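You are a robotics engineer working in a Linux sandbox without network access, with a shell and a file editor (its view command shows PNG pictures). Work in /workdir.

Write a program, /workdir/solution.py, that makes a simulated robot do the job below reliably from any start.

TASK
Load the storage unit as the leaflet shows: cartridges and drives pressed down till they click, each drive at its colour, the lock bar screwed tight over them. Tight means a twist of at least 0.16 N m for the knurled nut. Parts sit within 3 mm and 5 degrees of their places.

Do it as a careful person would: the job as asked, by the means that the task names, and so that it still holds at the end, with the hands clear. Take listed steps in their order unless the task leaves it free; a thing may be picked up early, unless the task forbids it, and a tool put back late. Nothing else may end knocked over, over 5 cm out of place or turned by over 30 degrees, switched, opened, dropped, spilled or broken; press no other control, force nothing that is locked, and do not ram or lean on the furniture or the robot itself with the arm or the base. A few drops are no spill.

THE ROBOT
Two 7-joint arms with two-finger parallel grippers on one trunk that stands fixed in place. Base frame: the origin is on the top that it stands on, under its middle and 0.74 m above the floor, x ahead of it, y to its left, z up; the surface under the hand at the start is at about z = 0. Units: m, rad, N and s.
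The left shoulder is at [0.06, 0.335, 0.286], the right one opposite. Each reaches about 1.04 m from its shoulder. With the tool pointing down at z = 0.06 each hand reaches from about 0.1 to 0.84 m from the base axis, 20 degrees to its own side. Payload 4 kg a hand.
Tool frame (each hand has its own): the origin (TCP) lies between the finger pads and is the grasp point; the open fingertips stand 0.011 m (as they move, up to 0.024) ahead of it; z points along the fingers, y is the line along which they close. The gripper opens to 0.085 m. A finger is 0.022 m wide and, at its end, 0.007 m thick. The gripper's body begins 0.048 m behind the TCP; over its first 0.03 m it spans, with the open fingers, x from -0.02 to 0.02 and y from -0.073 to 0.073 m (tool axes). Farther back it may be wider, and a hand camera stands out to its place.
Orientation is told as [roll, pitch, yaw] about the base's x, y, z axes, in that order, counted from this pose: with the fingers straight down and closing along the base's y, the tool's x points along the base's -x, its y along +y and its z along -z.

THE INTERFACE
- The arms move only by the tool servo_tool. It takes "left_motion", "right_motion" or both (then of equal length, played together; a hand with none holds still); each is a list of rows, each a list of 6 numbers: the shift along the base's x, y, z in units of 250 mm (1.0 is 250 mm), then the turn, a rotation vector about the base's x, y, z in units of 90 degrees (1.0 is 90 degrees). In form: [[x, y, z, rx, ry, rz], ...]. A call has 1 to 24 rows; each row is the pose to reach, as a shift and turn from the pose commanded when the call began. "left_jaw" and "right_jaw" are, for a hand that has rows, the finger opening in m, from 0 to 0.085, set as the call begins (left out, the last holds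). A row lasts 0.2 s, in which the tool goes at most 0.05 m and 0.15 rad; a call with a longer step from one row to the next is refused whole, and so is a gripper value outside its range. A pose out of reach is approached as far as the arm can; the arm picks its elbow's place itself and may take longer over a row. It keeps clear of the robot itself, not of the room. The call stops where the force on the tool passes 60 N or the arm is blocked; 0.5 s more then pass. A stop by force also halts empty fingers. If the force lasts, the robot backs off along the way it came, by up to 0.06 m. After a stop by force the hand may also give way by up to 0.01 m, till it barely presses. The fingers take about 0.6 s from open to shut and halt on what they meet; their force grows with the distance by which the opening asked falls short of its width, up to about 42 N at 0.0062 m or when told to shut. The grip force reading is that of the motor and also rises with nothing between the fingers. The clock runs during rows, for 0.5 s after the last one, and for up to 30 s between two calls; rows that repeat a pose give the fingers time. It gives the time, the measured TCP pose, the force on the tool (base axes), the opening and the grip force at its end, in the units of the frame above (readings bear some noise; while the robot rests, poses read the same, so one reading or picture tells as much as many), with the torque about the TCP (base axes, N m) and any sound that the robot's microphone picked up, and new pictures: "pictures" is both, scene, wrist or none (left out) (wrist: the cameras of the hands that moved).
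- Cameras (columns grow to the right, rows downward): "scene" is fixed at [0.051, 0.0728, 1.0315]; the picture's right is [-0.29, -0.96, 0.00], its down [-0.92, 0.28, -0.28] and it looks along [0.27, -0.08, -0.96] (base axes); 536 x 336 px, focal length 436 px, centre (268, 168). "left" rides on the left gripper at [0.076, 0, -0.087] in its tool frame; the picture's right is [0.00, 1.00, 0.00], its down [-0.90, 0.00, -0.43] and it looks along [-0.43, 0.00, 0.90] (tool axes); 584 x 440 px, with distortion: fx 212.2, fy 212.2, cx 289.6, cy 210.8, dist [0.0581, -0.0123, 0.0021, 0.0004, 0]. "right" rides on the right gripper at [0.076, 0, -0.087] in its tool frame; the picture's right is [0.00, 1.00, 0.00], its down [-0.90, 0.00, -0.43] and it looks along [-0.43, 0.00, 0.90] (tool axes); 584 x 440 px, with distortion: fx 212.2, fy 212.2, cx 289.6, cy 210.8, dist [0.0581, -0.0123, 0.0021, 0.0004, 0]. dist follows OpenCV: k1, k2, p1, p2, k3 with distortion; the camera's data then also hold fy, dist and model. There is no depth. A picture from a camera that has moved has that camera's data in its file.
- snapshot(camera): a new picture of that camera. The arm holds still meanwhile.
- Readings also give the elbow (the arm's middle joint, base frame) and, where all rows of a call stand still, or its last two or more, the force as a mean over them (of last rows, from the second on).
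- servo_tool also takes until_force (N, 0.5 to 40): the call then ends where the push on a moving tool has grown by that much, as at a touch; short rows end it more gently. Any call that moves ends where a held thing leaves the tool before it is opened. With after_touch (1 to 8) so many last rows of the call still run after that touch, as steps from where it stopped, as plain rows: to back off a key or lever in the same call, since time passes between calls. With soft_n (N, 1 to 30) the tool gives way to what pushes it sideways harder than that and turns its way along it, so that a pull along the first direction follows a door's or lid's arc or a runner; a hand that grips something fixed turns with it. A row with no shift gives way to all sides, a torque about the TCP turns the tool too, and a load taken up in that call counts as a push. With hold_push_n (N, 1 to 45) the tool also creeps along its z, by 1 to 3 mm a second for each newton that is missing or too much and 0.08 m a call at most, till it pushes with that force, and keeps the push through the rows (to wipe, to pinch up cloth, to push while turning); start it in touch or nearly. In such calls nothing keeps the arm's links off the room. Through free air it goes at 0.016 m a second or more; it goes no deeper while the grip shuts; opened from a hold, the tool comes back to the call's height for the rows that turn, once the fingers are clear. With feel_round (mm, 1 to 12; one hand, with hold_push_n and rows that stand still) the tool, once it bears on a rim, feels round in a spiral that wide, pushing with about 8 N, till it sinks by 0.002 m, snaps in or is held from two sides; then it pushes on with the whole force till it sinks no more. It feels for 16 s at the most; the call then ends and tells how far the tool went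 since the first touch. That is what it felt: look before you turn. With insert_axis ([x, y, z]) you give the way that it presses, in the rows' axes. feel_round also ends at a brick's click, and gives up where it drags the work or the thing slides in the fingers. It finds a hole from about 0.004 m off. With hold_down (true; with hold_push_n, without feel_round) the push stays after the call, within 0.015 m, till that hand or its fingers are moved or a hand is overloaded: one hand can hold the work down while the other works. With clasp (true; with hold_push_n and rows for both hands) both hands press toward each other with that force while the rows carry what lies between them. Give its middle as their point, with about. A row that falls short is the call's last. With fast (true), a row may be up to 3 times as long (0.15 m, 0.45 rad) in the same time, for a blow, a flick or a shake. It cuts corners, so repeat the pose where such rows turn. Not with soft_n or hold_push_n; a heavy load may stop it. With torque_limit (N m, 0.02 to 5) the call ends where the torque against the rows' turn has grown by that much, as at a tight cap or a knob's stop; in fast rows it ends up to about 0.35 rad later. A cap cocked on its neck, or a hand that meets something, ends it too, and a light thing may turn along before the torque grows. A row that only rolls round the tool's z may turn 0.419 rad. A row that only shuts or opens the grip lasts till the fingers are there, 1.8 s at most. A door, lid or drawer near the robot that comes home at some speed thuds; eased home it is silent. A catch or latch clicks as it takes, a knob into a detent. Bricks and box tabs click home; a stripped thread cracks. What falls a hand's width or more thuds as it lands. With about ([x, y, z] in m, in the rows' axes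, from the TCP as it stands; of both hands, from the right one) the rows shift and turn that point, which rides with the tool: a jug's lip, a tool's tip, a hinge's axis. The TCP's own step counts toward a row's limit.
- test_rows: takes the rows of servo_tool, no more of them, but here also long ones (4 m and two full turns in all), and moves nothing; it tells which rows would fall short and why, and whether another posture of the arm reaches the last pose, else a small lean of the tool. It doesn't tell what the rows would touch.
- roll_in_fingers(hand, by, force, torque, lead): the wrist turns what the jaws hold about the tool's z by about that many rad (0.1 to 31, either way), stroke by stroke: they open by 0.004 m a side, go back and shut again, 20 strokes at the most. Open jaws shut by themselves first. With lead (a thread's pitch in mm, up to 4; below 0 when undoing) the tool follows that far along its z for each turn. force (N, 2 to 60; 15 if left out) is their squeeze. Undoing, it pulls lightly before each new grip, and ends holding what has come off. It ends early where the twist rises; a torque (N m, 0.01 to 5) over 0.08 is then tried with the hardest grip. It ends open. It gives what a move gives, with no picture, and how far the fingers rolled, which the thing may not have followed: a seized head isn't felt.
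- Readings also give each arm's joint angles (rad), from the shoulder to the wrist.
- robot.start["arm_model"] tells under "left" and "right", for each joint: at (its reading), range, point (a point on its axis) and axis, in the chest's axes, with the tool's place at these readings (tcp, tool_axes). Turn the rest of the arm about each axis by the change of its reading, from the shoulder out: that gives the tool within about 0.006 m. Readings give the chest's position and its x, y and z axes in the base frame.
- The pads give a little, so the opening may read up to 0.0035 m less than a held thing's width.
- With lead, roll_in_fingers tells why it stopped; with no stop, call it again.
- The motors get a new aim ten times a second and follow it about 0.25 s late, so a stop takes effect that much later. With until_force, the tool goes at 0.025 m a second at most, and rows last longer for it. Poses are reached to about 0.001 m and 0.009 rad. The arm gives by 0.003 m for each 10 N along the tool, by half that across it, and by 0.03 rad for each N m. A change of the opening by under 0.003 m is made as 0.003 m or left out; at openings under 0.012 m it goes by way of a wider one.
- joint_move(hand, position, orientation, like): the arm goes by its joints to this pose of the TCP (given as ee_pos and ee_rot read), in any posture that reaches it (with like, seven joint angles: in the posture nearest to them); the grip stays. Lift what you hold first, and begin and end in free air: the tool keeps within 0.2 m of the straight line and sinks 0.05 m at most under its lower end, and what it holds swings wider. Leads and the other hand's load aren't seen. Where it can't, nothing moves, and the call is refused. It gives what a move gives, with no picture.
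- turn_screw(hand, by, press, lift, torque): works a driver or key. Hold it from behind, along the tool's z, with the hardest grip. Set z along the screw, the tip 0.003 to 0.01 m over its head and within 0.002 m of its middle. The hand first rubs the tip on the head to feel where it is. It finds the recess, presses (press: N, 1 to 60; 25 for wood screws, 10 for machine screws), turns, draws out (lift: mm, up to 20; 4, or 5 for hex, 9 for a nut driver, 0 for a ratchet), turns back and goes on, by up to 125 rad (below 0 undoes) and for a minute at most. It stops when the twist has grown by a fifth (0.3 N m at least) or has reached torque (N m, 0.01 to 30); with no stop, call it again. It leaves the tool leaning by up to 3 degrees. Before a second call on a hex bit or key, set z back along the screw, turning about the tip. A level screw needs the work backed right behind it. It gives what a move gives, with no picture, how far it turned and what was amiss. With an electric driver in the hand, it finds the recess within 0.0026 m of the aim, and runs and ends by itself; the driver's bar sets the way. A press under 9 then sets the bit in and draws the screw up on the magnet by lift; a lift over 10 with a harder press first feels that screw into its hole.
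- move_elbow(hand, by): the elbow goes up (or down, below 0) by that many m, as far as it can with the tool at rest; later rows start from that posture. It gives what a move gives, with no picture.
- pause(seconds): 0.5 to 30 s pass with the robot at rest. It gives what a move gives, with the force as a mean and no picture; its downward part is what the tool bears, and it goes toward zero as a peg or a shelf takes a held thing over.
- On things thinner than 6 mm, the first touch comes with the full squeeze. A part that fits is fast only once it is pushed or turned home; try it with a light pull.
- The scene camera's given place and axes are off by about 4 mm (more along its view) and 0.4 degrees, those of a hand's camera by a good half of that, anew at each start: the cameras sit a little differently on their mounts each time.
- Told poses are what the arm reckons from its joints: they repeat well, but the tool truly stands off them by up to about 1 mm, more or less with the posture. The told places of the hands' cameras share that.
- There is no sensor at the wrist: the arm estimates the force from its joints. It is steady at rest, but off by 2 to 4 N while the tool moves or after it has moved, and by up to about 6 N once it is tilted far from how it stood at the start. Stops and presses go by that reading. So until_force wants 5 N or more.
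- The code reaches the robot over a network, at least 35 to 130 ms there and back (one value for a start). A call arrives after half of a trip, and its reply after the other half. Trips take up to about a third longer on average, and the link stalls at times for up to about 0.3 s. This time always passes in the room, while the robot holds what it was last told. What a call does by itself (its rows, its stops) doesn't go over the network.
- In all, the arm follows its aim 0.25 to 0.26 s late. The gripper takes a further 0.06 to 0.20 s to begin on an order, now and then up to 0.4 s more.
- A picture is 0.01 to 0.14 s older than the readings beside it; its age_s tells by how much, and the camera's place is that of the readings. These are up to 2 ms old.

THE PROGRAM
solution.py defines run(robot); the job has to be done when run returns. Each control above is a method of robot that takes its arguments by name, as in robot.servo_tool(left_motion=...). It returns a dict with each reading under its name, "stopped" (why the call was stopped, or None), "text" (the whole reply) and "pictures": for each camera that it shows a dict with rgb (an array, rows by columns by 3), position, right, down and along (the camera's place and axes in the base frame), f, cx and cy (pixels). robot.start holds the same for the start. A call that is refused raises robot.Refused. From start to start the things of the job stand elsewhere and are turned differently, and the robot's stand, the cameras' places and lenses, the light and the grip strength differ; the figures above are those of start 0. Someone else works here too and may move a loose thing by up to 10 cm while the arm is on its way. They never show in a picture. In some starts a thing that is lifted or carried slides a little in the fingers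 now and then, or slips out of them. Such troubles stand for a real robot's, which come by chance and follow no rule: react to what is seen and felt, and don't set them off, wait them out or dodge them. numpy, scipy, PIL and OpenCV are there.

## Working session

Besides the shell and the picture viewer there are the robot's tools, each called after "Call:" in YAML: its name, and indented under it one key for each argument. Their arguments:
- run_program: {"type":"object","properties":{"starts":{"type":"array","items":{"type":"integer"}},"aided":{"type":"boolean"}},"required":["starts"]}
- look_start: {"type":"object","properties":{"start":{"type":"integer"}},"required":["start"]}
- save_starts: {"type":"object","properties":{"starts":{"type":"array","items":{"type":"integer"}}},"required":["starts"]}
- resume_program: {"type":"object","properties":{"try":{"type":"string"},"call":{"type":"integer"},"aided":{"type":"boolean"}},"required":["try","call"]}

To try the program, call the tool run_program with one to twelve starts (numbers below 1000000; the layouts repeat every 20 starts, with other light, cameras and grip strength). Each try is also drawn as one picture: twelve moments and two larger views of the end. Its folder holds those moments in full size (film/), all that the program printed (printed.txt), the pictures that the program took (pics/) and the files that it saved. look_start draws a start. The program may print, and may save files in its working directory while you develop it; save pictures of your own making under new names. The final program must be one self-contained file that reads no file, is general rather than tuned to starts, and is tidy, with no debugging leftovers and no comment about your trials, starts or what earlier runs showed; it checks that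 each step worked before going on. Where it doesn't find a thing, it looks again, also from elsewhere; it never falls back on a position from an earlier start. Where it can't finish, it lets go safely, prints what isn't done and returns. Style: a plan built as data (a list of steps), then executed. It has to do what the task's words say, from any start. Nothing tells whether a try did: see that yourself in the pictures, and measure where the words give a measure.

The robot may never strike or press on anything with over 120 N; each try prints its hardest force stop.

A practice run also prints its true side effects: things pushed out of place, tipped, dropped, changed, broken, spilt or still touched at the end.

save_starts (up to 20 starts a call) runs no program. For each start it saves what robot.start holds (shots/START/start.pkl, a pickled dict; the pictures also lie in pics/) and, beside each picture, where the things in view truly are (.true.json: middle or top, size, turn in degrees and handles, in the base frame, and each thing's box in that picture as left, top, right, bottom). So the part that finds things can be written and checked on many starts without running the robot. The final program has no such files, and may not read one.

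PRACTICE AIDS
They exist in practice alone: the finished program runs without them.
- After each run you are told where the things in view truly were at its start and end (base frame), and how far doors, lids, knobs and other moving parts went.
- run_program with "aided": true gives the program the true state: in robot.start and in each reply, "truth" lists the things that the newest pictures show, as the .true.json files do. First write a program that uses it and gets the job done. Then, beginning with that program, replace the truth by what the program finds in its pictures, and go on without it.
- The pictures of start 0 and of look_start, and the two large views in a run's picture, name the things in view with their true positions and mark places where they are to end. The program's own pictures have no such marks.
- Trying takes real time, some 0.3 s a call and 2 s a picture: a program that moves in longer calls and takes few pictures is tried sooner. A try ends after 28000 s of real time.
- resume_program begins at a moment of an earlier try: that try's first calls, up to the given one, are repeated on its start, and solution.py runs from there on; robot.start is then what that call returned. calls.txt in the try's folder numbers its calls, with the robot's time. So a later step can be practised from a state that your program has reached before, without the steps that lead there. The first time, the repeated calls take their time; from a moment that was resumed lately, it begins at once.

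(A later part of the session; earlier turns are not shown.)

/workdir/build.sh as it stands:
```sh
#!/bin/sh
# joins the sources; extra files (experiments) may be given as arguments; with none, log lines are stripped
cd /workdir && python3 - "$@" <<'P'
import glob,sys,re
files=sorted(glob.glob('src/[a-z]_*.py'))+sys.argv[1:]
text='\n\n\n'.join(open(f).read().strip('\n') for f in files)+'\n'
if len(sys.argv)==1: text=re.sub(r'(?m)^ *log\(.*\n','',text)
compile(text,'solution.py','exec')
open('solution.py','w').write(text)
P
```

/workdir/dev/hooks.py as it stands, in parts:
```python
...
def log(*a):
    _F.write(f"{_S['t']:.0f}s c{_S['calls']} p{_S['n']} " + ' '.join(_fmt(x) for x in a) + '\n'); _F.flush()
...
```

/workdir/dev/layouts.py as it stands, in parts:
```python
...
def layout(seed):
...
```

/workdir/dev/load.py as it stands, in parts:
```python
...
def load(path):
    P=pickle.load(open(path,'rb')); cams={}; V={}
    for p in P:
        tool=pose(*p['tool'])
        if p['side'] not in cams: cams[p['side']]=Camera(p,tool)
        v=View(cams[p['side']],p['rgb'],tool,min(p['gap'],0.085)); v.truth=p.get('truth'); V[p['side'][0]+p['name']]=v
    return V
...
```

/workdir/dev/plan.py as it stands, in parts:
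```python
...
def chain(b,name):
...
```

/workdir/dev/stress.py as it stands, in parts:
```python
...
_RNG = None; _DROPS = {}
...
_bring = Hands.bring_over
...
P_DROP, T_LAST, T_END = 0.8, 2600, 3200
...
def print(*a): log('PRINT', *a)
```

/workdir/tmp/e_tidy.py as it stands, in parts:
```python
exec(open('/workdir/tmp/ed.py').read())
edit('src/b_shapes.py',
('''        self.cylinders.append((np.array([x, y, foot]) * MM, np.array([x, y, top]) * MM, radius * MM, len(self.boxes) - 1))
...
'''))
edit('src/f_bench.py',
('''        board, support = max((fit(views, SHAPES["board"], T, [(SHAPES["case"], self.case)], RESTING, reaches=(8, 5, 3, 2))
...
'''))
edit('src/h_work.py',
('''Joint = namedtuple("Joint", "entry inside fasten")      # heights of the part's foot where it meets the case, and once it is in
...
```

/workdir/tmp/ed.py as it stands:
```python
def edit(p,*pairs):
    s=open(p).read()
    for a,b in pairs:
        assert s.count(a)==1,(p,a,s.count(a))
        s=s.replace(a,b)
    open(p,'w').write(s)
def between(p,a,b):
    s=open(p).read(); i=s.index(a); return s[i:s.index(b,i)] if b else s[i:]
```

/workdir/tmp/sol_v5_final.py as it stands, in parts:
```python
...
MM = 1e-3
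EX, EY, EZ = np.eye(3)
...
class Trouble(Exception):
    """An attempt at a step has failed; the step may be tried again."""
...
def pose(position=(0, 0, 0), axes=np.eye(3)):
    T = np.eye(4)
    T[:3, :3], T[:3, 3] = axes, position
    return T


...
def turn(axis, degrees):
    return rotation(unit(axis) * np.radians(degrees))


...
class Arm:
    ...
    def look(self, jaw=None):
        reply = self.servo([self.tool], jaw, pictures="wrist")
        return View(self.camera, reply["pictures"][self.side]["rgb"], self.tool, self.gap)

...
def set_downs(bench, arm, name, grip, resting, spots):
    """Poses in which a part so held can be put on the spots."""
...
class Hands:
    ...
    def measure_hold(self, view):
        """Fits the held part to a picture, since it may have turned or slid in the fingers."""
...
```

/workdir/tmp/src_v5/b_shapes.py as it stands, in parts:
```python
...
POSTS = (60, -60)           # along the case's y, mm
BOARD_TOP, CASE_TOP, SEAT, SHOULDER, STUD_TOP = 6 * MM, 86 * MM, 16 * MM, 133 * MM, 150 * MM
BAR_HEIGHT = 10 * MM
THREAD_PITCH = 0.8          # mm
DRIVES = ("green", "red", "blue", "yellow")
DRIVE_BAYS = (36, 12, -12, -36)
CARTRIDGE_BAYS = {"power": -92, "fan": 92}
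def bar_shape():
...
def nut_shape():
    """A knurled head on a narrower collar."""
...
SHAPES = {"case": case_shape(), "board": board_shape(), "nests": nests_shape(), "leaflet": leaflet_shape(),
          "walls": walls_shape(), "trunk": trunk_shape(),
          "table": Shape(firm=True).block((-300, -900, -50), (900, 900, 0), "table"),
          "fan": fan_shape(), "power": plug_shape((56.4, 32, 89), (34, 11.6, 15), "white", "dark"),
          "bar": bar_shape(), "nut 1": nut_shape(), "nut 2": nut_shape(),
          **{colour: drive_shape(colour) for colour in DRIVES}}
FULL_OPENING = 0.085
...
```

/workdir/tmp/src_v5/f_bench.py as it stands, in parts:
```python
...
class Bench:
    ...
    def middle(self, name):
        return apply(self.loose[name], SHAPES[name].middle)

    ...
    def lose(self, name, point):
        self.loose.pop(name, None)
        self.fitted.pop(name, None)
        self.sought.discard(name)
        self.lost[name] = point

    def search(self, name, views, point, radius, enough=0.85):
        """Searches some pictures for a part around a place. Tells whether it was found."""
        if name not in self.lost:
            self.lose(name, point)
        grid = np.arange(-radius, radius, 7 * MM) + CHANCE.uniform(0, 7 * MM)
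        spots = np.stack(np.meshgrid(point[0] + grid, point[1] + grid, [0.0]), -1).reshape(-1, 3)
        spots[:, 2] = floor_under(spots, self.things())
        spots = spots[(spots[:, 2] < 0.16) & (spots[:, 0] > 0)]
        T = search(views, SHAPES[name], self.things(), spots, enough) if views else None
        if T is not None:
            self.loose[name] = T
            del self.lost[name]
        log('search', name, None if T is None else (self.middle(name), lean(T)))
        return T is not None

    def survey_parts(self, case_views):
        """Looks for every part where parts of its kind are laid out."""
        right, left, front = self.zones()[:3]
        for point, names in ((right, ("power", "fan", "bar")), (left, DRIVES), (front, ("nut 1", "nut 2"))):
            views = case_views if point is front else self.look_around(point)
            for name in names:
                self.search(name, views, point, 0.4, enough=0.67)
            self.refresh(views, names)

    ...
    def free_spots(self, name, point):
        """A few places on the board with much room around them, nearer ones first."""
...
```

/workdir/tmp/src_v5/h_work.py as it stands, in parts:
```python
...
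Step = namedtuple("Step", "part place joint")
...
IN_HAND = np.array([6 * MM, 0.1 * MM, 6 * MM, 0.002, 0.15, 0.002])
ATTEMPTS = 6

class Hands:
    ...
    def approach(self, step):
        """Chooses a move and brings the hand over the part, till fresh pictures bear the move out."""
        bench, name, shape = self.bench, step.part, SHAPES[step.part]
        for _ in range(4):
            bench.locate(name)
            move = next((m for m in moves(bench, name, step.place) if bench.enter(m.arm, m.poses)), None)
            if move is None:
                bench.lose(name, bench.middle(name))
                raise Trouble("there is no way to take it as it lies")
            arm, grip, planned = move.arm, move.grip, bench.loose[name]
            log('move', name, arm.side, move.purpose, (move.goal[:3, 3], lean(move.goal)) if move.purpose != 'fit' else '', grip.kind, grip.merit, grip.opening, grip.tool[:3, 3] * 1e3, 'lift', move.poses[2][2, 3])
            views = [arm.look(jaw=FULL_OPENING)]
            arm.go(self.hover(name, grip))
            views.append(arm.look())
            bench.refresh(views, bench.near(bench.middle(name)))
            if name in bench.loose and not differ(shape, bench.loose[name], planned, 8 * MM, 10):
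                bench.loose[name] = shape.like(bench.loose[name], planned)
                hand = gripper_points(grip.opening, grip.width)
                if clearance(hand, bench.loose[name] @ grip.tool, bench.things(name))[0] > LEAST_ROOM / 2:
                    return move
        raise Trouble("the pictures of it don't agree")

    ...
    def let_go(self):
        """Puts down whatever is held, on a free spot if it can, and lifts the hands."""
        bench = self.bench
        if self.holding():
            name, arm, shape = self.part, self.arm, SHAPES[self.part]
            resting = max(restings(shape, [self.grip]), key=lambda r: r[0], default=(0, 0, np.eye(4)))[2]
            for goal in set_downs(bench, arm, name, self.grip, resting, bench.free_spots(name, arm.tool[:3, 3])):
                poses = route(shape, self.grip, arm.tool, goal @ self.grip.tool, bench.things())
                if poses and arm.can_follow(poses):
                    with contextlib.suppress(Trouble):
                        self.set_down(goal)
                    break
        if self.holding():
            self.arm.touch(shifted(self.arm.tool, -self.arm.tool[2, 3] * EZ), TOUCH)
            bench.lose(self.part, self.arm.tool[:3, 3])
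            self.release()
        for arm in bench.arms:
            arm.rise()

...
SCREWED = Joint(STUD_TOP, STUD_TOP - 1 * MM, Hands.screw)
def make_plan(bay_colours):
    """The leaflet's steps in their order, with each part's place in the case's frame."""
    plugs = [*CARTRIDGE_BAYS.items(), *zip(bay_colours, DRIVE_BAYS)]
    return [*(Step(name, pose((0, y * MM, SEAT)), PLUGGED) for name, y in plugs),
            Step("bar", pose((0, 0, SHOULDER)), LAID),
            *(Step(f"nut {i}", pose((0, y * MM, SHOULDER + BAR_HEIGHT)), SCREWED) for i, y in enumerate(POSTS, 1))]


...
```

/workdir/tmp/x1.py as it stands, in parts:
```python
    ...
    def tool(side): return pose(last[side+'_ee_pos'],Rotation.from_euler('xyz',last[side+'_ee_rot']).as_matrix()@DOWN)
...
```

```bash
cd /workdir; cat > tmp/e6.py <<'E'
exec(open('/workdir/tmp/ed.py').read())
edit('src/b_shapes.py',
('''DRIVES = ("green", "red", "blue", "yellow")
''','''NUTS = ("nut 1", "nut 2")
DRIVES = ("green", "red", "blue", "yellow")
'''),
('''          "bar": bar_shape(), "nut 1": nut_shape(), "nut 2": nut_shape(),
''','''          "bar": bar_shape(), **dict.fromkeys(NUTS, nut_shape()),
'''))
edit('src/f_bench.py',
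('''(front, ("nut 1", "nut 2"))):''','''(front, NUTS)):'''),
('''    def search(self, name, views, point, radius, enough=0.85):
''','''    def pass_over(self, name):
        """A part that can't be taken is to be seen anew. If it has a loose twin, that one takes its turn."""
        twin = next((other for other in self.loose if other != name and SHAPES[other] is SHAPES[name]), name)
        self.loose[name], self.loose[twin] = self.loose[twin], self.loose[name]
        self.lose(twin, self.middle(twin))

    def search(self, name, views, point, radius, enough=0.85):
'''))
edit('src/h_work.py',
('''                bench.lose(name, bench.middle(name))
                raise Trouble("there is no way to take it as it lies")
''','''                bench.pass_over(name)
                raise Trouble("there is no way to take it as it lies")
'''),
('''ATTEMPTS = 6''','''ATTEMPTS = 8'''),
('''            for goal in set_downs(bench, arm, name, self.grip, resting, bench.free_spots(name, arm.tool[:3, 3])):
''','''            spots = np.array(bench.free_spots(name, arm.tool[:3, 3])) + 4 * MM * EZ
            for goal in set_downs(bench, arm, name, self.grip, resting, spots):
'''),
('''            *(Step(f"nut {i}", pose((0, y * MM, SHOULDER + BAR_HEIGHT)), SCREWED) for i, y in enumerate(POSTS, 1))]
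''','''            *(Step(name, pose((0, y * MM, SHOULDER + BAR_HEIGHT)), SCREWED) for name, y in zip(NUTS, POSTS))]
'''))
E
python3 tmp/e6.py; ./build.sh; python3 tmp/unused.py; cp tmp/sol_v5_final.py solution.py; cat dev/stress.py
cat > tmp/dbg.py <<'E'
__name__='x'
exec(open('/workdir/dev/layouts.py').read())
b=layout(135)
for step in make_plan(DRIVES)[:7]: b.loose.pop(step.part); b.fitted[step.part]=step.place
T=b.loose['nut 1']; b.pass_over('nut 1'); print(b.lost, list(b.loose)); b.loose['nut 2']=T; del b.lost['nut 2']
print(chain(b,'nut 1')); print(chain(b,'nut 2'))
E
OMP_NUM_THREADS=1 python3 tmp/dbg.py
```

```text
unused def run 1989
2003 lines; >120: 0  >130: 0
# dev only: lets parts fall on purpose to exercise the recovery
_RNG = None; _DROPS = {}
class Skip(Exception): pass
def _true(name):
    t = _S['truth']; t = t['things'] if isinstance(t, dict) else t
    return [(x['centre'], x['tilt']) for x in t or [] if name.split()[0] in x['name']]
_bring = Hands.bring_over
def bring_over(self, goal):
    name = self.part
    poses = route(SHAPES[name], self.grip, self.arm.tool, goal @ self.grip.tool, self.bench.things())
    direct = np.linalg.norm((goal - self.bench.case)[:2, 3]) < 0.1
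    if poses is None or not direct or _DROPS.get(name, 0) >= 1 or _RNG.random() > P_DROP or _S['t'] > T_LAST:
        return _bring(self, goal)
    _DROPS[name] = _DROPS.get(name, 0) + 1
    path = path_through([self.arm.tool, poses[1], poses[2]], 0.02, 0.07)
    k = int(_RNG.integers(2, len(path) + 1))
    for i in range(0, k, 20): self.arm.servo(path[i:min(k, i + 20)])
    if self.holding():
        self.arm.servo((path[k:k + 3] or [self.arm.tool]), jaw=self.grip.width + 0.004)
        self.arm.servo([self.arm.tool] * 3); self.arm.jaw(max(0, self.grip.width - 0.012))
    log('DROP', name, k, len(path), self.arm.tool[:3, 3])
    self.check_hold()
    log('STILL HELD')
    return _bring(self, goal)
Hands.bring_over = bring_over
_locate = Bench.locate
def locate(self, name):
    try: return _locate(self, name)
    except Trouble as trouble:
        if "can't be found" in str(trouble): raise Skip
        raise
Bench.locate = locate
SCREWED = SCREWED._replace(fasten=lambda hands, step: None)
P_DROP, T_LAST, T_END = 0.8, 2600, 3200
def run(robot):
    global _RNG
    _RNG = np.random.default_rng(int(robot.start['pictures']['scene']['rgb'].astype(int).sum()))
    warnings.filterwarnings("ignore", "Gimbal lock")
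    hands = Hands(Bench(robot)); out = []
    for step in make_plan(survey(hands.bench)):
        if _S['t'] > T_END: break
        try: ok = hands.carry_out(step)
        except Skip: ok = False
        out.append(f"{step.part}{'*' * _DROPS.get(step.part, 0)}:{'ok' if ok else 'FAIL'}")
        log('RESULT', out[-1], _true(step.part))
        if not ok:
            hands.let_go()
            if step.part == 'bar' or np.abs((hands.bench.lost.get(step.part, np.zeros(3)) - hands.bench.case[:3, 3])[1]) < 0.13: break
    _print(' '.join(out))
def print(*a): log('PRINT', *a)
{'nut 2': array([0.233, 0.051, 0.013])} ['nut 1']
nut 1 at [-87.  50.  13.] lean0 | fit l (16, 0) m1.45 tilt0/0 yaw21/75 3.8s
nut 2 at [-72.  81.  13.] lean0 | fit r (22, 0) m1.58 tilt0/0 yaw-4/-105 4.3s
```

```bash
cd /workdir; cp -r src tmp/src_v6; python3 - <<'E'
exec(open('/workdir/tmp/ed.py').read())
edit('dev/stress.py',
('''    if poses is None or not direct or _DROPS''','''    if poses is not None and direct and name not in _ABORTS and name not in _DROPS and _RNG.random() < P_ABORT:
        _ABORTS.add(name); _bring(self, goal); self.measure_hold(self.arm.look()); log('ABORT', name)
        raise Trouble('forced abort')
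    if poses is None or not direct or _DROPS'''),
('''_RNG = None; _DROPS = {}''','''_RNG = None; _DROPS = {}; _ABORTS = set(); P_ABORT = 0.3'''),
("""{'*' * _DROPS.get(step.part, 0)}""","""{'*' * _DROPS.get(step.part, 0)}{'^' * (step.part in _ABORTS)}"""),
('''P_DROP, T_LAST, T_END = 0.8, 2600, 3200''','''P_DROP, T_LAST, T_END = 0.7, 2800, 3400'''))
E
./build.sh dev/hooks.py dev/stress.py
```

```text
(no output)
```

Call:
run_program:
  starts: [200,201,202,203,204,205,206,207,208,209,210,211]
  aided: true

```text
start 200: the program ran to its end; ended at 1917 s after 1129 calls; force stops 0; side effects: store power was dropped, not set down; store bar was dropped, not set down; store blue was dropped, not set down; store yellow was dropped, not set down; picture: runs/026_start200/film.png
truly, at the start (base frame, m): lock bar middle [0.28, -0.25, 0.02], turned -90.0 degrees; green drive caddy middle [0.355, 0.186, 0.064], turned -90.0 degrees; red drive caddy middle [0.355, 0.29, 0.064], turned -90.0 degrees; blue drive caddy middle [0.355, 0.134, 0.064], turned -90.0 degrees; yellow drive caddy middle [0.355, 0.238, 0.064], turned -90.0 degrees; fan cartridge middle [0.45, -0.128, 0.019], turned -77.0 degrees; power cartridge middle [0.458, -0.286, 0.022], turned -54.0 degrees; knurled nut middle [0.214, 0.111, 0.013], turned -146.0 degrees; knurled nut middle [0.156, 0.144, 0.007], turned 47.0 degrees; storage case middle [0.355, -0.03, 0.078], turned -90.0 degrees; storage unit leaflet middle [0.63, -0.03, 0.133], turned -90.0 degrees; beige job board middle [0.355, -0.03, 0.008], turned -90.0 degrees
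truly, at the end (base frame, m): lock bar middle [0.354, -0.029, 0.138], turned -90.0 degrees; green drive caddy middle [0.354, 0.006, 0.074], turned -90.0 degrees; red drive caddy middle [0.355, -0.018, 0.074], turned -90.0 degrees; blue drive caddy middle [0.355, -0.042, 0.074], turned -90.0 degrees; yellow drive caddy middle [0.355, -0.066, 0.074], turned -90.0 degrees; fan cartridge middle [0.354, 0.062, 0.068], turned 90.0 degrees; power cartridge middle [0.355, -0.122, 0.068], turned -90.0 degrees; knurled nut middle [0.355, -0.09, 0.154], turned -156.0 degrees; knurled nut middle [0.354, 0.03, 0.154], turned 125.0 degrees; storage case middle [0.355, -0.03, 0.078], turned -90.0 degrees; beige job board middle [0.355, -0.03, 0.008], turned -90.0 degrees; storage unit leaflet middle [0.63, -0.03, 0.133], turned -90.0 degrees
power*:ok fan*:ok green*:ok red^:ok blue*^:ok yellow*^:ok bar*:ok nut 1*:ok nut 2*:ok

start 201: the program ran to its end; ended at 1948 s after 1055 calls; force stops 0; side effects: store red was dropped, not set down; store green was dropped, not set down; store fan was dropped, not set down; picture: runs/026_start201/film.png
truly, at the start (base frame, m): lock bar middle [0.28, -0.25, 0.02], turned -90.0 degrees; green drive caddy middle [0.355, 0.186, 0.064], turned -90.0 degrees; red drive caddy middle [0.355, 0.29, 0.064], turned -90.0 degrees; blue drive caddy middle [0.355, 0.134, 0.064], turned -90.0 degrees; yellow drive caddy middle [0.355, 0.238, 0.064], turned -90.0 degrees; fan cartridge middle [0.452, -0.141, 0.019], turned -85.0 degrees; power cartridge middle [0.458, -0.324, 0.022], turned -81.0 degrees; knurled nut middle [0.269, 0.276, 0.013], turned -107.0 degrees; knurled nut middle [0.227, 0.083, 0.013], turned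 -36.0 degrees; storage case middle [0.355, -0.03, 0.078], turned -90.0 degrees; storage unit leaflet middle [0.63, -0.03, 0.133], turned -90.0 degrees; beige job board middle [0.355, -0.03, 0.008], turned -90.0 degrees
truly, at the end (base frame, m): lock bar middle [0.355, -0.03, 0.138], turned -90.0 degrees; green drive caddy middle [0.355, 0.006, 0.074], turned -90.0 degrees; red drive caddy middle [0.355, -0.018, 0.074], turned -90.0 degrees; blue drive caddy middle [0.355, -0.042, 0.074], turned -90.0 degrees; yellow drive caddy middle [0.355, -0.066, 0.074], turned -90.0 degrees; fan cartridge middle [0.355, 0.062, 0.068], turned 90.0 degrees; power cartridge middle [0.355, -0.122, 0.068], turned 90.0 degrees; knurled nut middle [0.269, 0.276, 0.013], turned -107.0 degrees; knurled nut middle [0.235, -0.03, 0.017], turned 91.0 degrees; storage case middle [0.355, -0.03, 0.078], turned -90.0 degrees; beige job board middle [0.355, -0.03, 0.008], turned -90.0 degrees; storage unit leaflet middle [0.63, -0.03, 0.133], turned -90.0 degrees
power:ok fan*:ok green*:ok red*:ok blue*:ok yellow:ok bar*:ok nut 1*:FAIL

start 202: the program ran to its end; ended at 1594 s after 937 calls; force stops 0; side effects: store red was dropped, not set down; store fan was dropped, not set down; store power was dropped, not set down; picture: runs/026_start202/film.png
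truly, at the start (base frame, m): lock bar middle [0.28, -0.25, 0.02], turned -90.0 degrees; green drive caddy middle [0.355, 0.186, 0.064], turned -90.0 degrees; red drive caddy middle [0.355, 0.29, 0.064], turned -90.0 degrees; blue drive caddy middle [0.355, 0.134, 0.064], turned -90.0 degrees; yellow drive caddy middle [0.355, 0.238, 0.064], turned -90.0 degrees; fan cartridge middle [0.466, -0.153, 0.019], turned 33.0 degrees; power cartridge middle [0.46, -0.308, 0.022], turned -79.0 degrees; knurled nut middle [0.233, -0.112, 0.013], turned -166.0 degrees; knurled nut middle [0.225, 0.03, 0.013], turned -109.0 degrees; storage case middle [0.355, -0.03, 0.078], turned -90.0 degrees; storage unit leaflet middle [0.63, -0.03, 0.133], turned -90.0 degrees; beige job board middle [0.355, -0.03, 0.008], turned -90.0 degrees
truly, at the end (base frame, m): lock bar middle [0.355, -0.029, 0.138], turned -90.0 degrees; green drive caddy middle [0.355, 0.006, 0.074], turned -90.0 degrees; red drive caddy middle [0.355, -0.018, 0.074], turned -90.0 degrees; blue drive caddy middle [0.355, -0.042, 0.074], turned -90.0 degrees; yellow drive caddy middle [0.355, -0.066, 0.074], turned -90.0 degrees; fan cartridge middle [0.355, 0.062, 0.068], turned 90.0 degrees; power cartridge middle [0.355, -0.122, 0.068], turned 90.0 degrees; knurled nut middle [0.355, -0.09, 0.154], turned 114.0 degrees; knurled nut middle [0.355, 0.03, 0.154], turned -112.0 degrees; storage case middle [0.355, -0.03, 0.078], turned -90.0 degrees; beige job board middle [0.355, -0.03, 0.008], turned -90.0 degrees; storage unit leaflet middle [0.63, -0.03, 0.133], turned -90.0 degrees
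power*:ok fan*:ok green:ok red*^:ok blue*:ok yellow:ok bar:ok nut 1^:ok nut 2*:ok

start 203: the program ran to its end; ended at 1589 s after 869 calls; force stops 0; side effects: none; picture: runs/026_start203/film.png
truly, at the start (base frame, m): lock bar middle [0.28, -0.2, 0.02], turned -90.0 degrees; green drive caddy middle [0.355, 0.236, 0.064], turned -90.0 degrees; red drive caddy middle [0.355, 0.34, 0.064], turned -90.0 degrees; blue drive caddy middle [0.355, 0.184, 0.064], turned -90.0 degrees; yellow drive caddy middle [0.355, 0.288, 0.064], turned -90.0 degrees; fan cartridge middle [0.39, -0.16, 0.058], turned -90.0 degrees; power cartridge middle [0.334, -0.271, 0.058], turned 24.0 degrees; knurled nut middle [0.287, 0.169, 0.013], turned 155.0 degrees; knurled nut middle [0.284, 0.328, 0.013], turned -171.0 degrees; storage case middle [0.355, 0.02, 0.078], turned -90.0 degrees; beige job board middle [0.355, 0.02, 0.008], turned -90.0 degrees; storage unit leaflet middle [0.63, 0.02, 0.133], turned -90.0 degrees
truly, at the end (base frame, m): lock bar middle [0.344, 0.014, 0.143], turned -90.0 degrees; green drive caddy middle [0.355, 0.056, 0.074], turned -90.0 degrees; red drive caddy middle [0.355, 0.032, 0.074], turned 90.0 degrees; blue drive caddy middle [0.355, 0.008, 0.074], turned -90.0 degrees; yellow drive caddy middle [0.355, -0.016, 0.074], turned -90.0 degrees; fan cartridge middle [0.355, 0.112, 0.068], turned -90.0 degrees; power cartridge middle [0.355, -0.072, 0.068], turned 90.0 degrees; knurled nut middle [0.287, 0.169, 0.013], turned 154.0 degrees; knurled nut middle [0.284, 0.328, 0.013], turned -171.0 degrees
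power*:ok fan*:ok green*:ok red*:ok blue*^:ok yellow:ok bar*:FAIL

start 204: the program ran to its end; ended at 2295 s after 1283 calls; force stops 0; side effects: store yellow was dropped, not set down; store power was dropped, not set down; store blue was dropped, not set down; store red was dropped, not set down; picture: runs/026_start204/film.png
truly, at the start (base frame, m): lock bar middle [0.28, -0.25, 0.02], turned -90.0 degrees; green drive caddy middle [0.355, 0.186, 0.064], turned -90.0 degrees; red drive caddy middle [0.355, 0.29, 0.064], turned -90.0 degrees; blue drive caddy middle [0.355, 0.134, 0.064], turned -90.0 degrees; yellow drive caddy middle [0.355, 0.238, 0.064], turned -90.0 degrees; fan cartridge middle [0.452, -0.133, 0.019], turned 70.0 degrees; power cartridge middle [0.39, -0.3, 0.058], turned -90.0 degrees; knurled nut middle [0.115, -0.023, 0.007], turned -165.0 degrees; knurled nut middle [0.23, 0.242, 0.013], turned -23.0 degrees; storage case middle [0.355, -0.03, 0.078], turned -90.0 degrees; beige job board middle [0.355, -0.03, 0.008], turned -90.0 degrees; storage unit leaflet middle [0.631, -0.008, 0.133], turned -90.0 degrees
truly, at the end (base frame, m): lock bar middle [0.355, -0.029, 0.138], turned -90.0 degrees; green drive caddy middle [0.355, 0.006, 0.074], turned -90.0 degrees; red drive caddy middle [0.355, -0.018, 0.074], turned -90.0 degrees; blue drive caddy middle [0.355, -0.042, 0.074], turned -90.0 degrees; yellow drive caddy middle [0.355, -0.066, 0.074], turned -90.0 degrees; fan cartridge middle [0.355, 0.062, 0.068], turned -90.0 degrees; power cartridge middle [0.355, -0.122, 0.068], turned -90.0 degrees; knurled nut middle [0.331, -0.088, 0.093], turned 60.0 degrees; knurled nut middle [0.355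, 0.03, 0.154], turned 122.0 degrees; storage case middle [0.355, -0.03, 0.078], turned -90.0 degrees; beige job board middle [0.355, -0.03, 0.008], turned -90.0 degrees; storage unit leaflet middle [0.646, -0.01, 0.133], turned -92.0 degrees
power*^:ok fan^:ok green*:ok red*:ok blue*^:ok yellow*^:ok bar^:ok nut 1*:ok nut 2*:FAIL

start 205: the program ran to its end; ended at 2245 s after 1258 calls; force stops 0; side effects: store bar was dropped, not set down; store power was dropped, not set down; store fan was dropped, not set down; picture: runs/026_start205/film.png
truly, at the start (base frame, m): lock bar middle [0.23, -0.3, 0.02], turned -90.0 degrees; green drive caddy middle [0.305, 0.136, 0.064], turned -90.0 degrees; red drive caddy middle [0.305, 0.24, 0.064], turned -90.0 degrees; blue drive caddy middle [0.305, 0.084, 0.064], turned -90.0 degrees; yellow drive caddy middle [0.305, 0.188, 0.064], turned -90.0 degrees; fan cartridge middle [0.398, -0.183, 0.019], turned -78.0 degrees; power cartridge middle [0.411, -0.326, 0.022], turned 78.0 degrees; knurled nut middle [0.135, 0.093, 0.009], turned 116.0 degrees; knurled nut middle [0.182, -0.142, 0.013], turned 178.0 degrees; storage unit leaflet middle [0.58, -0.08, 0.133], turned -90.0 degrees; storage case middle [0.305, -0.08, 0.078], turned -90.0 degrees; beige job board middle [0.305, -0.08, 0.008], turned -90.0 degrees
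truly, at the end (base frame, m): lock bar middle [0.306, -0.079, 0.138], turned -90.0 degrees; green drive caddy middle [0.305, -0.044, 0.074], turned -90.0 degrees; red drive caddy middle [0.305, -0.068, 0.074], turned -90.0 degrees; blue drive caddy middle [0.305, -0.092, 0.074], turned 90.0 degrees; yellow drive caddy middle [0.305, -0.116, 0.074], turned -90.0 degrees; fan cartridge middle [0.305, 0.012, 0.068], turned 90.0 degrees; power cartridge middle [0.305, -0.172, 0.068], turned -90.0 degrees; knurled nut middle [0.305, -0.14, 0.154], turned -130.0 degrees; knurled nut middle [0.305, -0.02, 0.154], turned -83.0 degrees; storage case middle [0.305, -0.08, 0.078], turned -90.0 degrees; beige job board middle [0.305, -0.08, 0.008], turned -90.0 degrees; storage unit leaflet middle [0.58, -0.08, 0.133], turned -90.0 degrees
power*:ok fan*^:ok green*:ok red*:ok blue*:ok yellow:ok bar*^:ok nut 1*:ok nut 2*^:ok

start 206: the program ran to its end; ended at 2715 s after 1530 calls; force stops 0; side effects: store red was dropped, not set down; store power was dropped, not set down; store fan was dropped, not set down; store green was dropped, not set down; picture: runs/026_start206/film.png
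truly, at the start (base frame, m): lock bar middle [0.23, -0.35, 0.02], turned -90.0 degrees; green drive caddy middle [0.305, 0.086, 0.064], turned -90.0 degrees; red drive caddy middle [0.305, 0.19, 0.064], turned -90.0 degrees; blue drive caddy middle [0.305, 0.034, 0.064], turned -90.0 degrees; yellow drive caddy middle [0.305, 0.138, 0.064], turned -90.0 degrees; fan cartridge middle [0.407, -0.254, 0.019], turned 113.0 degrees; power cartridge middle [0.373, -0.456, 0.022], turned 13.0 degrees; knurled nut middle [0.233, 0.083, 0.013], turned -130.0 degrees; knurled nut middle [0.137, 0.078, 0.01], turned 125.0 degrees; storage unit leaflet middle [0.58, -0.13, 0.133], turned -90.0 degrees; storage case middle [0.305, -0.13, 0.078], turned -90.0 degrees; beige job board middle [0.305, -0.13, 0.008], turned -90.0 degrees
truly, at the end (base frame, m): lock bar middle [0.23, -0.35, 0.02], turned -90.0 degrees; green drive caddy middle [0.305, -0.094, 0.074], turned -90.0 degrees; red drive caddy middle [0.305, -0.118, 0.074], turned 90.0 degrees; blue drive caddy middle [0.222, -0.204, 0.038], turned 180.0 degrees; yellow drive caddy middle [0.305, 0.138, 0.064], turned -90.0 degrees; fan cartridge middle [0.305, -0.038, 0.068], turned 90.0 degrees; power cartridge middle [0.305, -0.222, 0.068], turned -90.0 degrees; knurled nut middle [0.233, 0.083, 0.013], turned -130.0 degrees; knurled nut middle [0.137, 0.078, 0.01], turned 124.0 degrees; storage case middle [0.305, -0.13, 0.078], turned -90.0 degrees; beige job board middle [0.305, -0.13, 0.008], turned -90.0 degrees; storage unit leaflet middle [0.58, -0.13, 0.133], turned -90.0 degrees
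power*:ok fan*:ok green*^:ok red*:ok blue*^:FAIL

start 207: the program ran to its end; ended at 3121 s after 1561 calls; force stops 0; side effects: store bar was dropped, not set down; store power was dropped, not set down; store fan was dropped, not set down; store yellow was dropped, not set down; picture: runs/026_start207/film.png
truly, at the start (base frame, m): lock bar middle [0.28, -0.25, 0.02], turned -90.0 degrees; green drive caddy middle [0.355, 0.186, 0.064], turned -90.0 degrees; red drive caddy middle [0.355, 0.29, 0.064], turned -90.0 degrees; blue drive caddy middle [0.355, 0.134, 0.064], turned -90.0 degrees; yellow drive caddy middle [0.355, 0.238, 0.064], turned -90.0 degrees; fan cartridge middle [0.453, -0.14, 0.019], turned 71.0 degrees; power cartridge middle [0.39, -0.3, 0.058], turned -90.0 degrees; knurled nut middle [0.226, 0.013, 0.013], turned -54.0 degrees; knurled nut middle [0.15, -0.055, 0.007], turned 36.0 degrees; storage case middle [0.355, -0.03, 0.078], turned -90.0 degrees; storage unit leaflet middle [0.63, -0.03, 0.133], turned -90.0 degrees; beige job board middle [0.355, -0.03, 0.008], turned -90.0 degrees
truly, at the end (base frame, m): lock bar middle [0.355, -0.029, 0.138], turned -90.0 degrees; green drive caddy middle [0.355, 0.006, 0.074], turned -90.0 degrees; red drive caddy middle [0.355, -0.018, 0.074], turned -90.0 degrees; blue drive caddy middle [0.355, -0.042, 0.074], turned -90.0 degrees; yellow drive caddy middle [0.355, -0.066, 0.074], turned -90.0 degrees; fan cartridge middle [0.355, 0.062, 0.068], turned 90.0 degrees; power cartridge middle [0.355, -0.122, 0.068], turned -90.0 degrees; knurled nut middle [0.057, 0.034, 0.007], turned -104.0 degrees; knurled nut middle [0.355, 0.03, 0.154], turned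 22.0 degrees; storage case middle [0.355, -0.03, 0.078], turned -90.0 degrees; beige job board middle [0.355, -0.03, 0.008], turned -90.0 degrees; storage unit leaflet middle [0.639, -0.029, 0.133], turned -92.0 degrees
power*:ok fan*:ok green:ok red*:ok blue^:ok yellow*:ok bar*:ok nut 1*^:ok nut 2:FAIL

start 208: the program ran to its end; ended at 1506 s after 898 calls; force stops 0; side effects: store green was dropped, not set down; store yellow was dropped, not set down; store fan was dropped, not set down; store red was dropped, not set down; store bar was dropped, not set down; picture: runs/026_start208/film.png
truly, at the start (base frame, m): lock bar middle [0.23, -0.35, 0.02], turned -90.0 degrees; green drive caddy middle [0.305, 0.086, 0.064], turned -90.0 degrees; red drive caddy middle [0.305, 0.19, 0.064], turned -90.0 degrees; blue drive caddy middle [0.305, 0.034, 0.064], turned -90.0 degrees; yellow drive caddy middle [0.305, 0.138, 0.064], turned -90.0 degrees; fan cartridge middle [0.399, -0.245, 0.02], turned 49.0 degrees; power cartridge middle [0.394, -0.45, 0.022], turned -141.0 degrees; knurled nut middle [0.189, 0.203, 0.013], turned -95.0 degrees; knurled nut middle [0.172, -0.047, 0.013], turned 106.0 degrees; storage unit leaflet middle [0.58, -0.13, 0.133], turned -90.0 degrees; storage case middle [0.305, -0.13, 0.078], turned -90.0 degrees; beige job board middle [0.305, -0.13, 0.008], turned -90.0 degrees
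truly, at the end (base frame, m): lock bar middle [0.305, -0.13, 0.138], turned -90.0 degrees; green drive caddy middle [0.305, -0.094, 0.074], turned -90.0 degrees; red drive caddy middle [0.305, -0.118, 0.074], turned -90.0 degrees; blue drive caddy middle [0.305, -0.142, 0.074], turned -90.0 degrees; yellow drive caddy middle [0.305, -0.166, 0.074], turned 90.0 degrees; fan cartridge middle [0.305, -0.038, 0.068], turned 90.0 degrees; power cartridge middle [0.305, -0.222, 0.068], turned 90.0 degrees; knurled nut middle [0.305, -0.19, 0.154], turned -94.0 degrees; knurled nut middle [0.305, -0.07, 0.154], turned 125.0 degrees; storage case middle [0.305, -0.13, 0.078], turned -90.0 degrees; beige job board middle [0.305, -0.13, 0.008], turned -90.0 degrees; storage unit leaflet middle [0.58, -0.13, 0.133], turned -90.0 degrees
power*:ok fan*:ok green*:ok red*:ok blue^:ok yellow*:ok bar*:ok nut 1*:ok nut 2:ok

start 209: the program ran to its end; ended at 1250 s after 767 calls; force stops 0; side effects: none; picture: runs/026_start209/film.png
truly, at the start (base frame, m): lock bar middle [0.28, -0.25, 0.02], turned -90.0 degrees; green drive caddy middle [0.355, 0.186, 0.064], turned -90.0 degrees; red drive caddy middle [0.355, 0.29, 0.064], turned -90.0 degrees; blue drive caddy middle [0.355, 0.134, 0.064], turned -90.0 degrees; yellow drive caddy middle [0.355, 0.238, 0.064], turned -90.0 degrees; fan cartridge middle [0.39, -0.21, 0.058], turned -90.0 degrees; power cartridge middle [0.39, -0.3, 0.058], turned -90.0 degrees; knurled nut middle [0.212, 0.207, 0.013], turned -174.0 degrees; knurled nut middle [0.244, -0.074, 0.013], turned 36.0 degrees; storage case middle [0.355, -0.03, 0.078], turned -90.0 degrees; storage unit leaflet middle [0.63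, -0.03, 0.133], turned -90.0 degrees; beige job board middle [0.355, -0.03, 0.008], turned -90.0 degrees
truly, at the end (base frame, m): lock bar middle [0.355, -0.029, 0.138], turned -90.0 degrees; green drive caddy middle [0.355, 0.006, 0.074], turned -90.0 degrees; red drive caddy middle [0.355, -0.018, 0.074], turned -90.0 degrees; blue drive caddy middle [0.355, -0.042, 0.074], turned -90.0 degrees; yellow drive caddy middle [0.355, -0.066, 0.074], turned -90.0 degrees; fan cartridge middle [0.355, 0.062, 0.068], turned -90.0 degrees; power cartridge middle [0.355, -0.122, 0.068], turned -90.0 degrees; knurled nut middle [0.355, -0.09, 0.154], turned 171.0 degrees; knurled nut middle [0.355, 0.03, 0.154], turned -67.0 degrees; storage case middle [0.355, -0.03, 0.078], turned -90.0 degrees; beige job board middle [0.355, -0.03, 0.008], turned -90.0 degrees; storage unit leaflet middle [0.63, -0.03, 0.133], turned -90.0 degrees
power*:ok fan:ok green*:ok red:ok blue*^:ok yellow:ok bar*:ok nut 1*^:ok nut 2^:ok

start 210: the program ran to its end; ended at 1990 s after 1167 calls; force stops 0; side effects: store blue was dropped, not set down; store fan was dropped, not set down; store yellow was dropped, not set down; picture: runs/026_start210/film.png
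truly, at the start (base frame, m): lock bar middle [0.28, -0.25, 0.02], turned -90.0 degrees; green drive caddy middle [0.355, 0.186, 0.064], turned -90.0 degrees; red drive caddy middle [0.355, 0.29, 0.064], turned -90.0 degrees; blue drive caddy middle [0.355, 0.134, 0.064], turned -90.0 degrees; yellow drive caddy middle [0.355, 0.238, 0.064], turned -90.0 degrees; fan cartridge middle [0.461, -0.177, 0.019], turned 94.0 degrees; power cartridge middle [0.39, -0.3, 0.058], turned -90.0 degrees; knurled nut middle [0.231, 0.0, 0.013], turned 133.0 degrees; knurled nut middle [0.212, -0.062, 0.013], turned 63.0 degrees; storage unit leaflet middle [0.631, -0.058, 0.133], turned -90.0 degrees; storage case middle [0.355, -0.03, 0.078], turned -90.0 degrees; beige job board middle [0.355, -0.03, 0.008], turned -90.0 degrees
truly, at the end (base frame, m): lock bar middle [0.355, -0.029, 0.138], turned -90.0 degrees; green drive caddy middle [0.355, 0.006, 0.074], turned -90.0 degrees; red drive caddy middle [0.355, -0.018, 0.074], turned -90.0 degrees; blue drive caddy middle [0.355, -0.042, 0.074], turned 90.0 degrees; yellow drive caddy middle [0.355, -0.066, 0.074], turned -90.0 degrees; fan cartridge middle [0.355, 0.062, 0.068], turned 90.0 degrees; power cartridge middle [0.355, -0.122, 0.068], turned -90.0 degrees; knurled nut middle [0.355, 0.03, 0.154], turned 146.0 degrees; knurled nut middle [0.355, -0.09, 0.154], turned -24.0 degrees; storage case middle [0.355, -0.03, 0.078], turned -90.0 degrees; beige job board middle [0.355, -0.03, 0.008], turned -90.0 degrees; storage unit leaflet middle [0.647, -0.06, 0.133], turned -92.0 degrees
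power*^:ok fan*:ok green*^:ok red^:ok blue*:ok yellow*:ok bar*:ok nut 1*:ok nut 2*:ok

start 211: the program ran to its end; ended at 1200 s after 734 calls; force stops 0; side effects: none; picture: runs/026_start211/film.png
truly, at the start (base frame, m): lock bar middle [0.23, -0.3, 0.02], turned -90.0 degrees; green drive caddy middle [0.305, 0.136, 0.064], turned -90.0 degrees; red drive caddy middle [0.305, 0.24, 0.064], turned -90.0 degrees; blue drive caddy middle [0.305, 0.084, 0.064], turned -90.0 degrees; yellow drive caddy middle [0.305, 0.188, 0.064], turned -90.0 degrees; fan cartridge middle [0.414, -0.164, 0.019], turned 12.0 degrees; power cartridge middle [0.34, -0.35, 0.058], turned -90.0 degrees; knurled nut middle [0.133, -0.089, 0.007], turned -177.0 degrees; knurled nut middle [0.2, -0.001, 0.013], turned -38.0 degrees; storage case middle [0.305, -0.08, 0.078], turned -90.0 degrees; storage unit leaflet middle [0.58, -0.08, 0.133], turned -90.0 degrees; beige job board middle [0.305, -0.08, 0.008], turned -90.0 degrees
truly, at the end (base frame, m): lock bar middle [0.305, -0.079, 0.138], turned -90.0 degrees; green drive caddy middle [0.305, -0.044, 0.074], turned -90.0 degrees; red drive caddy middle [0.305, -0.068, 0.074], turned -90.0 degrees; blue drive caddy middle [0.305, -0.092, 0.074], turned -90.0 degrees; yellow drive caddy middle [0.305, -0.116, 0.074], turned -90.0 degrees; fan cartridge middle [0.305, 0.012, 0.068], turned 90.0 degrees; power cartridge middle [0.305, -0.172, 0.068], turned -90.0 degrees; knurled nut middle [0.305, -0.02, 0.154], turned -157.0 degrees; knurled nut middle [0.305, -0.14, 0.154], turned -111.0 degrees; storage case middle [0.305, -0.08, 0.078], turned -90.0 degrees; beige job board middle [0.305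, -0.08, 0.008], turned -90.0 degrees; storage unit leaflet middle [0.58, -0.08, 0.133], turned -90.0 degrees
power:ok fan*^:ok green^:ok red^:ok blue:ok yellow:ok bar^:ok nut 1^:ok nut 2*:ok
```

```bash
cd /workdir; cp tmp/sol_v5_final.py solution.py
```

```text
(no output)
```

```bash
cd /workdir; cat runs/026_*/log.txt | grep -c " DROP "; w(){ awk -v p="DROP $2" 'index($0,p){f=1} f' runs/026_start$1/log.txt | grep -v " case \| guess \| refresh \| aim \| hold " | cut -c1-150 | head -$3; }; echo 201; w 201 "nut 1" 32; echo 203; w 203 bar 22
```

```text
73
201
1216s c612 p108 DROP nut 1 12 16 [0.335 0.037 0.205]
1216s c612 p108 PRINT nut 1: it slipped out of the fingers
1246s c625 p111 in place nut 1 [-0.034 0.198 -1.3] 0.008 0.218 -0.504
1280s c638 p114 search nut 1 [[0.291 0.050 0.013] 180.0]
1302s c640 p114 move nut 1 left set down [[0.234 0.050 0.020] 180.0] [1 165] 1.2 0.038 [-8.2 0.000 -14.5] lift 0.145
1312s c647 p116 reach False [-0.635 -0.188 0.491]
1314s c648 p116 gap 22.4 23.6
1326s c655 p117 set down [0.054 0.349 0.068]
1336s c658 p117 refused
1336s c658 p117 refused
1336s c658 p117 refused
1345s c659 p117 refused
1345s c659 p117 refused
1345s c659 p117 refused
1360s c660 p117 move nut 1 right set down [[0.231 -0.024 0.018] 90.0] [16 -120] 1.0 0.038 [8.4 -14.5 -10.0] lift 0.085
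1367s c665 p119 reach False [0.026 0.410 -0.597]
1369s c666 p119 gap 24.0 23.6
1383s c674 p120 set down [0.277 -0.493 -0.408]
1402s c679 p120 move nut 1 left set down [[0.228 -0.030 0.018] 90.0] [25 -30] 1.7 0.028 [6.2 -19.1 7.0] lift 0.087
1410s c684 p122 reach False [-0.301 0.220 0.467]
1412s c685 p122 gap 14.0 14.0
1423s c692 p123 set down [0.016 0.011 1.7]
1439s c697 p123 move nut 1 right set down [[0.233 -0.027 0.009] 25.0] [12 -75] 1.3 0.032 [-0.000 -19.2 21.5] lift 0.072
1449s c704 p125 reach True [0.296 -0.038 11.7]
1449s c704 p125 gap 31.6 23.6
1450s c705 p125 PRINT nut 1: the fingers met something
1472s c717 p128 in place nut 1 [0.136 0.071 -1.7] 0.017 0.246 -0.463
1499s c729 p131 search nut 1 [[0.234 -0.030 0.018] 90.0]
1521s c731 p131 move nut 1 right set down [[0.233 -0.027 0.009] 25.0] [11 -75] 1.3 0.038 [5.0 18.5 21.5] lift 0.072
1529s c736 p133 reach True [-0.285 -0.512 12.6]
1529s c736 p133 gap 37.2 23.6
1530s c737 p133 PRINT nut 1: the fingers met something
203
1053s c548 p101 DROP bar 20 21 [0.356 0.020 0.211]
1053s c548 p101 PRINT bar: it slipped out of the fingers
1082s c561 p104 in place bar [-0.016 -0.068 5.2] 0.358 0.350 -0.293
1109s c573 p107 search bar None
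1145s c585 p110 search bar None
1178s c597 p113 search bar None
1217s c610 p116 search bar [[0.345 0.005 0.143] 90.0]
1239s c613 p116 move bar left shove [[0.365 0.004 0.143] 90.0] None 0 0 [-29.2 -0.000 -22.0] lift 0.172
1244s c618 p118 move bar left shove [[0.363 0.012 0.143] 90.0] None 0 0 [-29.2 -0.000 -22.0] lift 0.172
1252s c625 p120 reach False [0.207 0.297 -0.481]
1254s c626 p120 shoved [37.0 -1.5 0.000] [21.1 -0.224 1.6]
1279s c640 p123 search bar None
1314s c652 p126 search bar None
1346s c664 p129 search bar None
1384s c677 p132 search bar None
1419s c690 p135 search bar None
1455s c703 p138 search bar None
1486s c712 p140 search bar None
1524s c724 p143 search bar None
1580s c737 p146 search bar None
1580s c737 p146 RESULT bar*:FAIL [[[0.344 0.014 0.143] 90]]
```

```bash
cd /workdir; w(){ awk -v p="DROP $2" 'index($0,p){f=1} f' runs/026_start$1/log.txt | grep -v " case \| guess \| refresh \| aim \| hold " | cut -c1-150 | head -$3; }; echo 206; w 206 blue 24; echo 207; w 207 "nut 1" 60 | grep "DROP\|PRINT\|move\|RESULT\|search" | head -26
```

```text
206
1073s c536 p98 DROP blue 23 28 [0.304 -0.181 0.277]
1073s c536 p98 PRINT blue: it slipped out of the fingers
1095s c548 p101 in place blue [0.002 0.072 -3.1] 0.612 0.519 -0.973
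1121s c560 p104 search blue [[0.221 -0.205 0.037] 90.3]
1135s c562 p104 move blue right shove [[0.221 -0.238 0.037] 90.3] None 0 0 [-41.8 30.6 -22.3] lift 0.088
1143s c569 p106 reach False [-0.210 0.330 0.108]
1145s c570 p106 shoved [0.261 37.0 0.000] [1.5 39.2 1.9]
1172s c584 p109 search blue [[0.222 -0.205 0.037] 90.5]
1185s c586 p109 move blue right shove [[0.221 -0.238 0.037] 90.6] None 0 0 [-41.8 30.4 -22.6] lift 0.089
1193s c593 p111 reach False [0.376 0.006 -0.738]
1195s c594 p111 shoved [0.407 37.0 0.000] [-0.509 36.6 -1.6]
1221s c608 p114 search blue [[0.222 -0.205 0.037] 90.6]
1234s c610 p114 move blue right shove [[0.221 -0.238 0.037] 90.6] None 0 0 [-41.5 30.6 -22.6] lift 0.089
1242s c617 p116 reach False [-0.875 -0.433 -0.119]
1244s c618 p116 shoved [0.441 37.0 0.000] [-1.7 37.0 -1.4]
1270s c632 p119 search blue [[0.222 -0.205 0.037] 90.7]
1284s c634 p119 move blue right shove [[0.221 -0.238 0.038] 90.7] None 0 0 [-41.7 30.5 -22.7] lift 0.089
1293s c641 p121 reach False [0.473 0.298 0.092]
1295s c642 p121 shoved [0.408 37.0 0.000] [0.195 36.8 -0.996]
1321s c656 p124 search blue [[0.222 -0.205 0.037] 90.5]
1334s c658 p124 move blue right shove [[0.221 -0.238 0.038] 90.5] None 0 0 [-42.4 30.1 -22.5] lift 0.089
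1343s c665 p126 reach False [-0.285 -0.062 -0.723]
1345s c666 p126 shoved [0.408 37.0 0.000] [-0.428 38.3 -1.5]
1347s c668 p126 PRINT blue: it doesn't stay upright
207
2048s c982 p183 DROP nut 1 3 27 [0.476 0.350 0.148]
2048s c982 p183 PRINT nut 1: it slipped out of the fingers
2099s c1004 p188 search nut 1 [[0.477 0.349 0.013] 0.000]
2107s c1006 p188 move nut 1 left fit  [12 0] 1.7 0.038 [0.000 0.000 27.0] lift 0.205
2141s c1034 p193 RESULT nut 1*^:ok [[[0.057 0.039 0.007] 0] [[0.355 0.030 0.154] 0]]
2141s c1034 p193 PRINT nut 2: there is no way to take it as it lies
2209s c1056 p198 search nut 2 [[0.058 0.039 0.007] 0.000]
2240s c1058 p198 move nut 2 left shove [[0.142 -0.046 -0.000] 0.000] None 0 0 [-1.7 33.2 30.5] lift 0.031
2290s c1083 p203 search nut 2 [[0.058 0.032 0.007] 0.000]
2290s c1083 p203 PRINT nut 2: there is no way to take it as it lies
2370s c1104 p208 search nut 2 None
2412s c1117 p211 search nut 2 [[0.058 0.033 0.007] 0.000]
2412s c1117 p211 PRINT nut 2: there is no way to take it as it lies
2492s c1138 p216 search nut 2 None
2534s c1151 p219 search nut 2 [[0.058 0.032 0.007] 0.000]
2534s c1151 p219 PRINT nut 2: there is no way to take it as it lies
2614s c1172 p224 search nut 2 None
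2655s c1185 p227 search nut 2 [[0.057 0.033 0.007] 0.000]
2655s c1185 p227 PRINT nut 2: there is no way to take it as it lies
2738s c1206 p232 search nut 2 None
2781s c1219 p235 search nut 2 [[0.058 0.033 0.007] 0.000]
2781s c1219 p235 PRINT nut 2: there is no way to take it as it lies
2865s c1240 p240 search nut 2 [[0.058 0.033 0.007] 0.000]
2895s c1242 p240 move nut 2 left shove [[0.035 0.120 -0.000] 0.000] None 0 0 [37.1 -18.9 30.5] lift 0.031
2939s c1265 p245 search nut 2 None
2983s c1277 p248 search nut 2 [[0.057 0.034 0.007] 0.000]
```

```bash
cd /workdir
cat > tmp/moved.py <<'E'
import glob,pickle,sys,numpy as np
for s,key in ((204,'leaflet'),(207,'leaflet'),(210,'leaflet'),(207,'nut')):
    last=None; lastn=0
    for f in sorted(glob.glob(f'runs/026_start{s}/v*.pkl')):
        v=pickle.load(open(f,'rb')); t=v['truth'] or []; t=t['things'] if isinstance(t,dict) else t
        c=[x['centre'] for x in t if key in x['name'] and (key!='nut' or x['centre'][0]<.17)]
        if c:
            if last is not None and np.abs(np.array(c[0])-last).max()>.002: print(s,key,lastn,f[-7:-4],round(lastt),round(v['t']),last,c[0])
            last,lastn,lastt=np.array(c[0]),f[-7:-4],v['t']
E
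python3 tmp/moved.py
```

```text
204 leaflet 098 099 983 1011 [ 0.631 -0.008  0.133] [0.646, -0.01, 0.133]
207 leaflet 054 055 551 579 [ 0.63  -0.03   0.133] [0.639, -0.029, 0.133]
210 leaflet 091 092 954 980 [ 0.631 -0.058  0.133] [0.647, -0.06, 0.133]
207 nut 086 087 916 946 [ 0.15  -0.055  0.007] [0.057, 0.04, 0.007]
207 nut 200 201 2243 2274 [0.057 0.039 0.007] [0.057, 0.033, 0.007]
```

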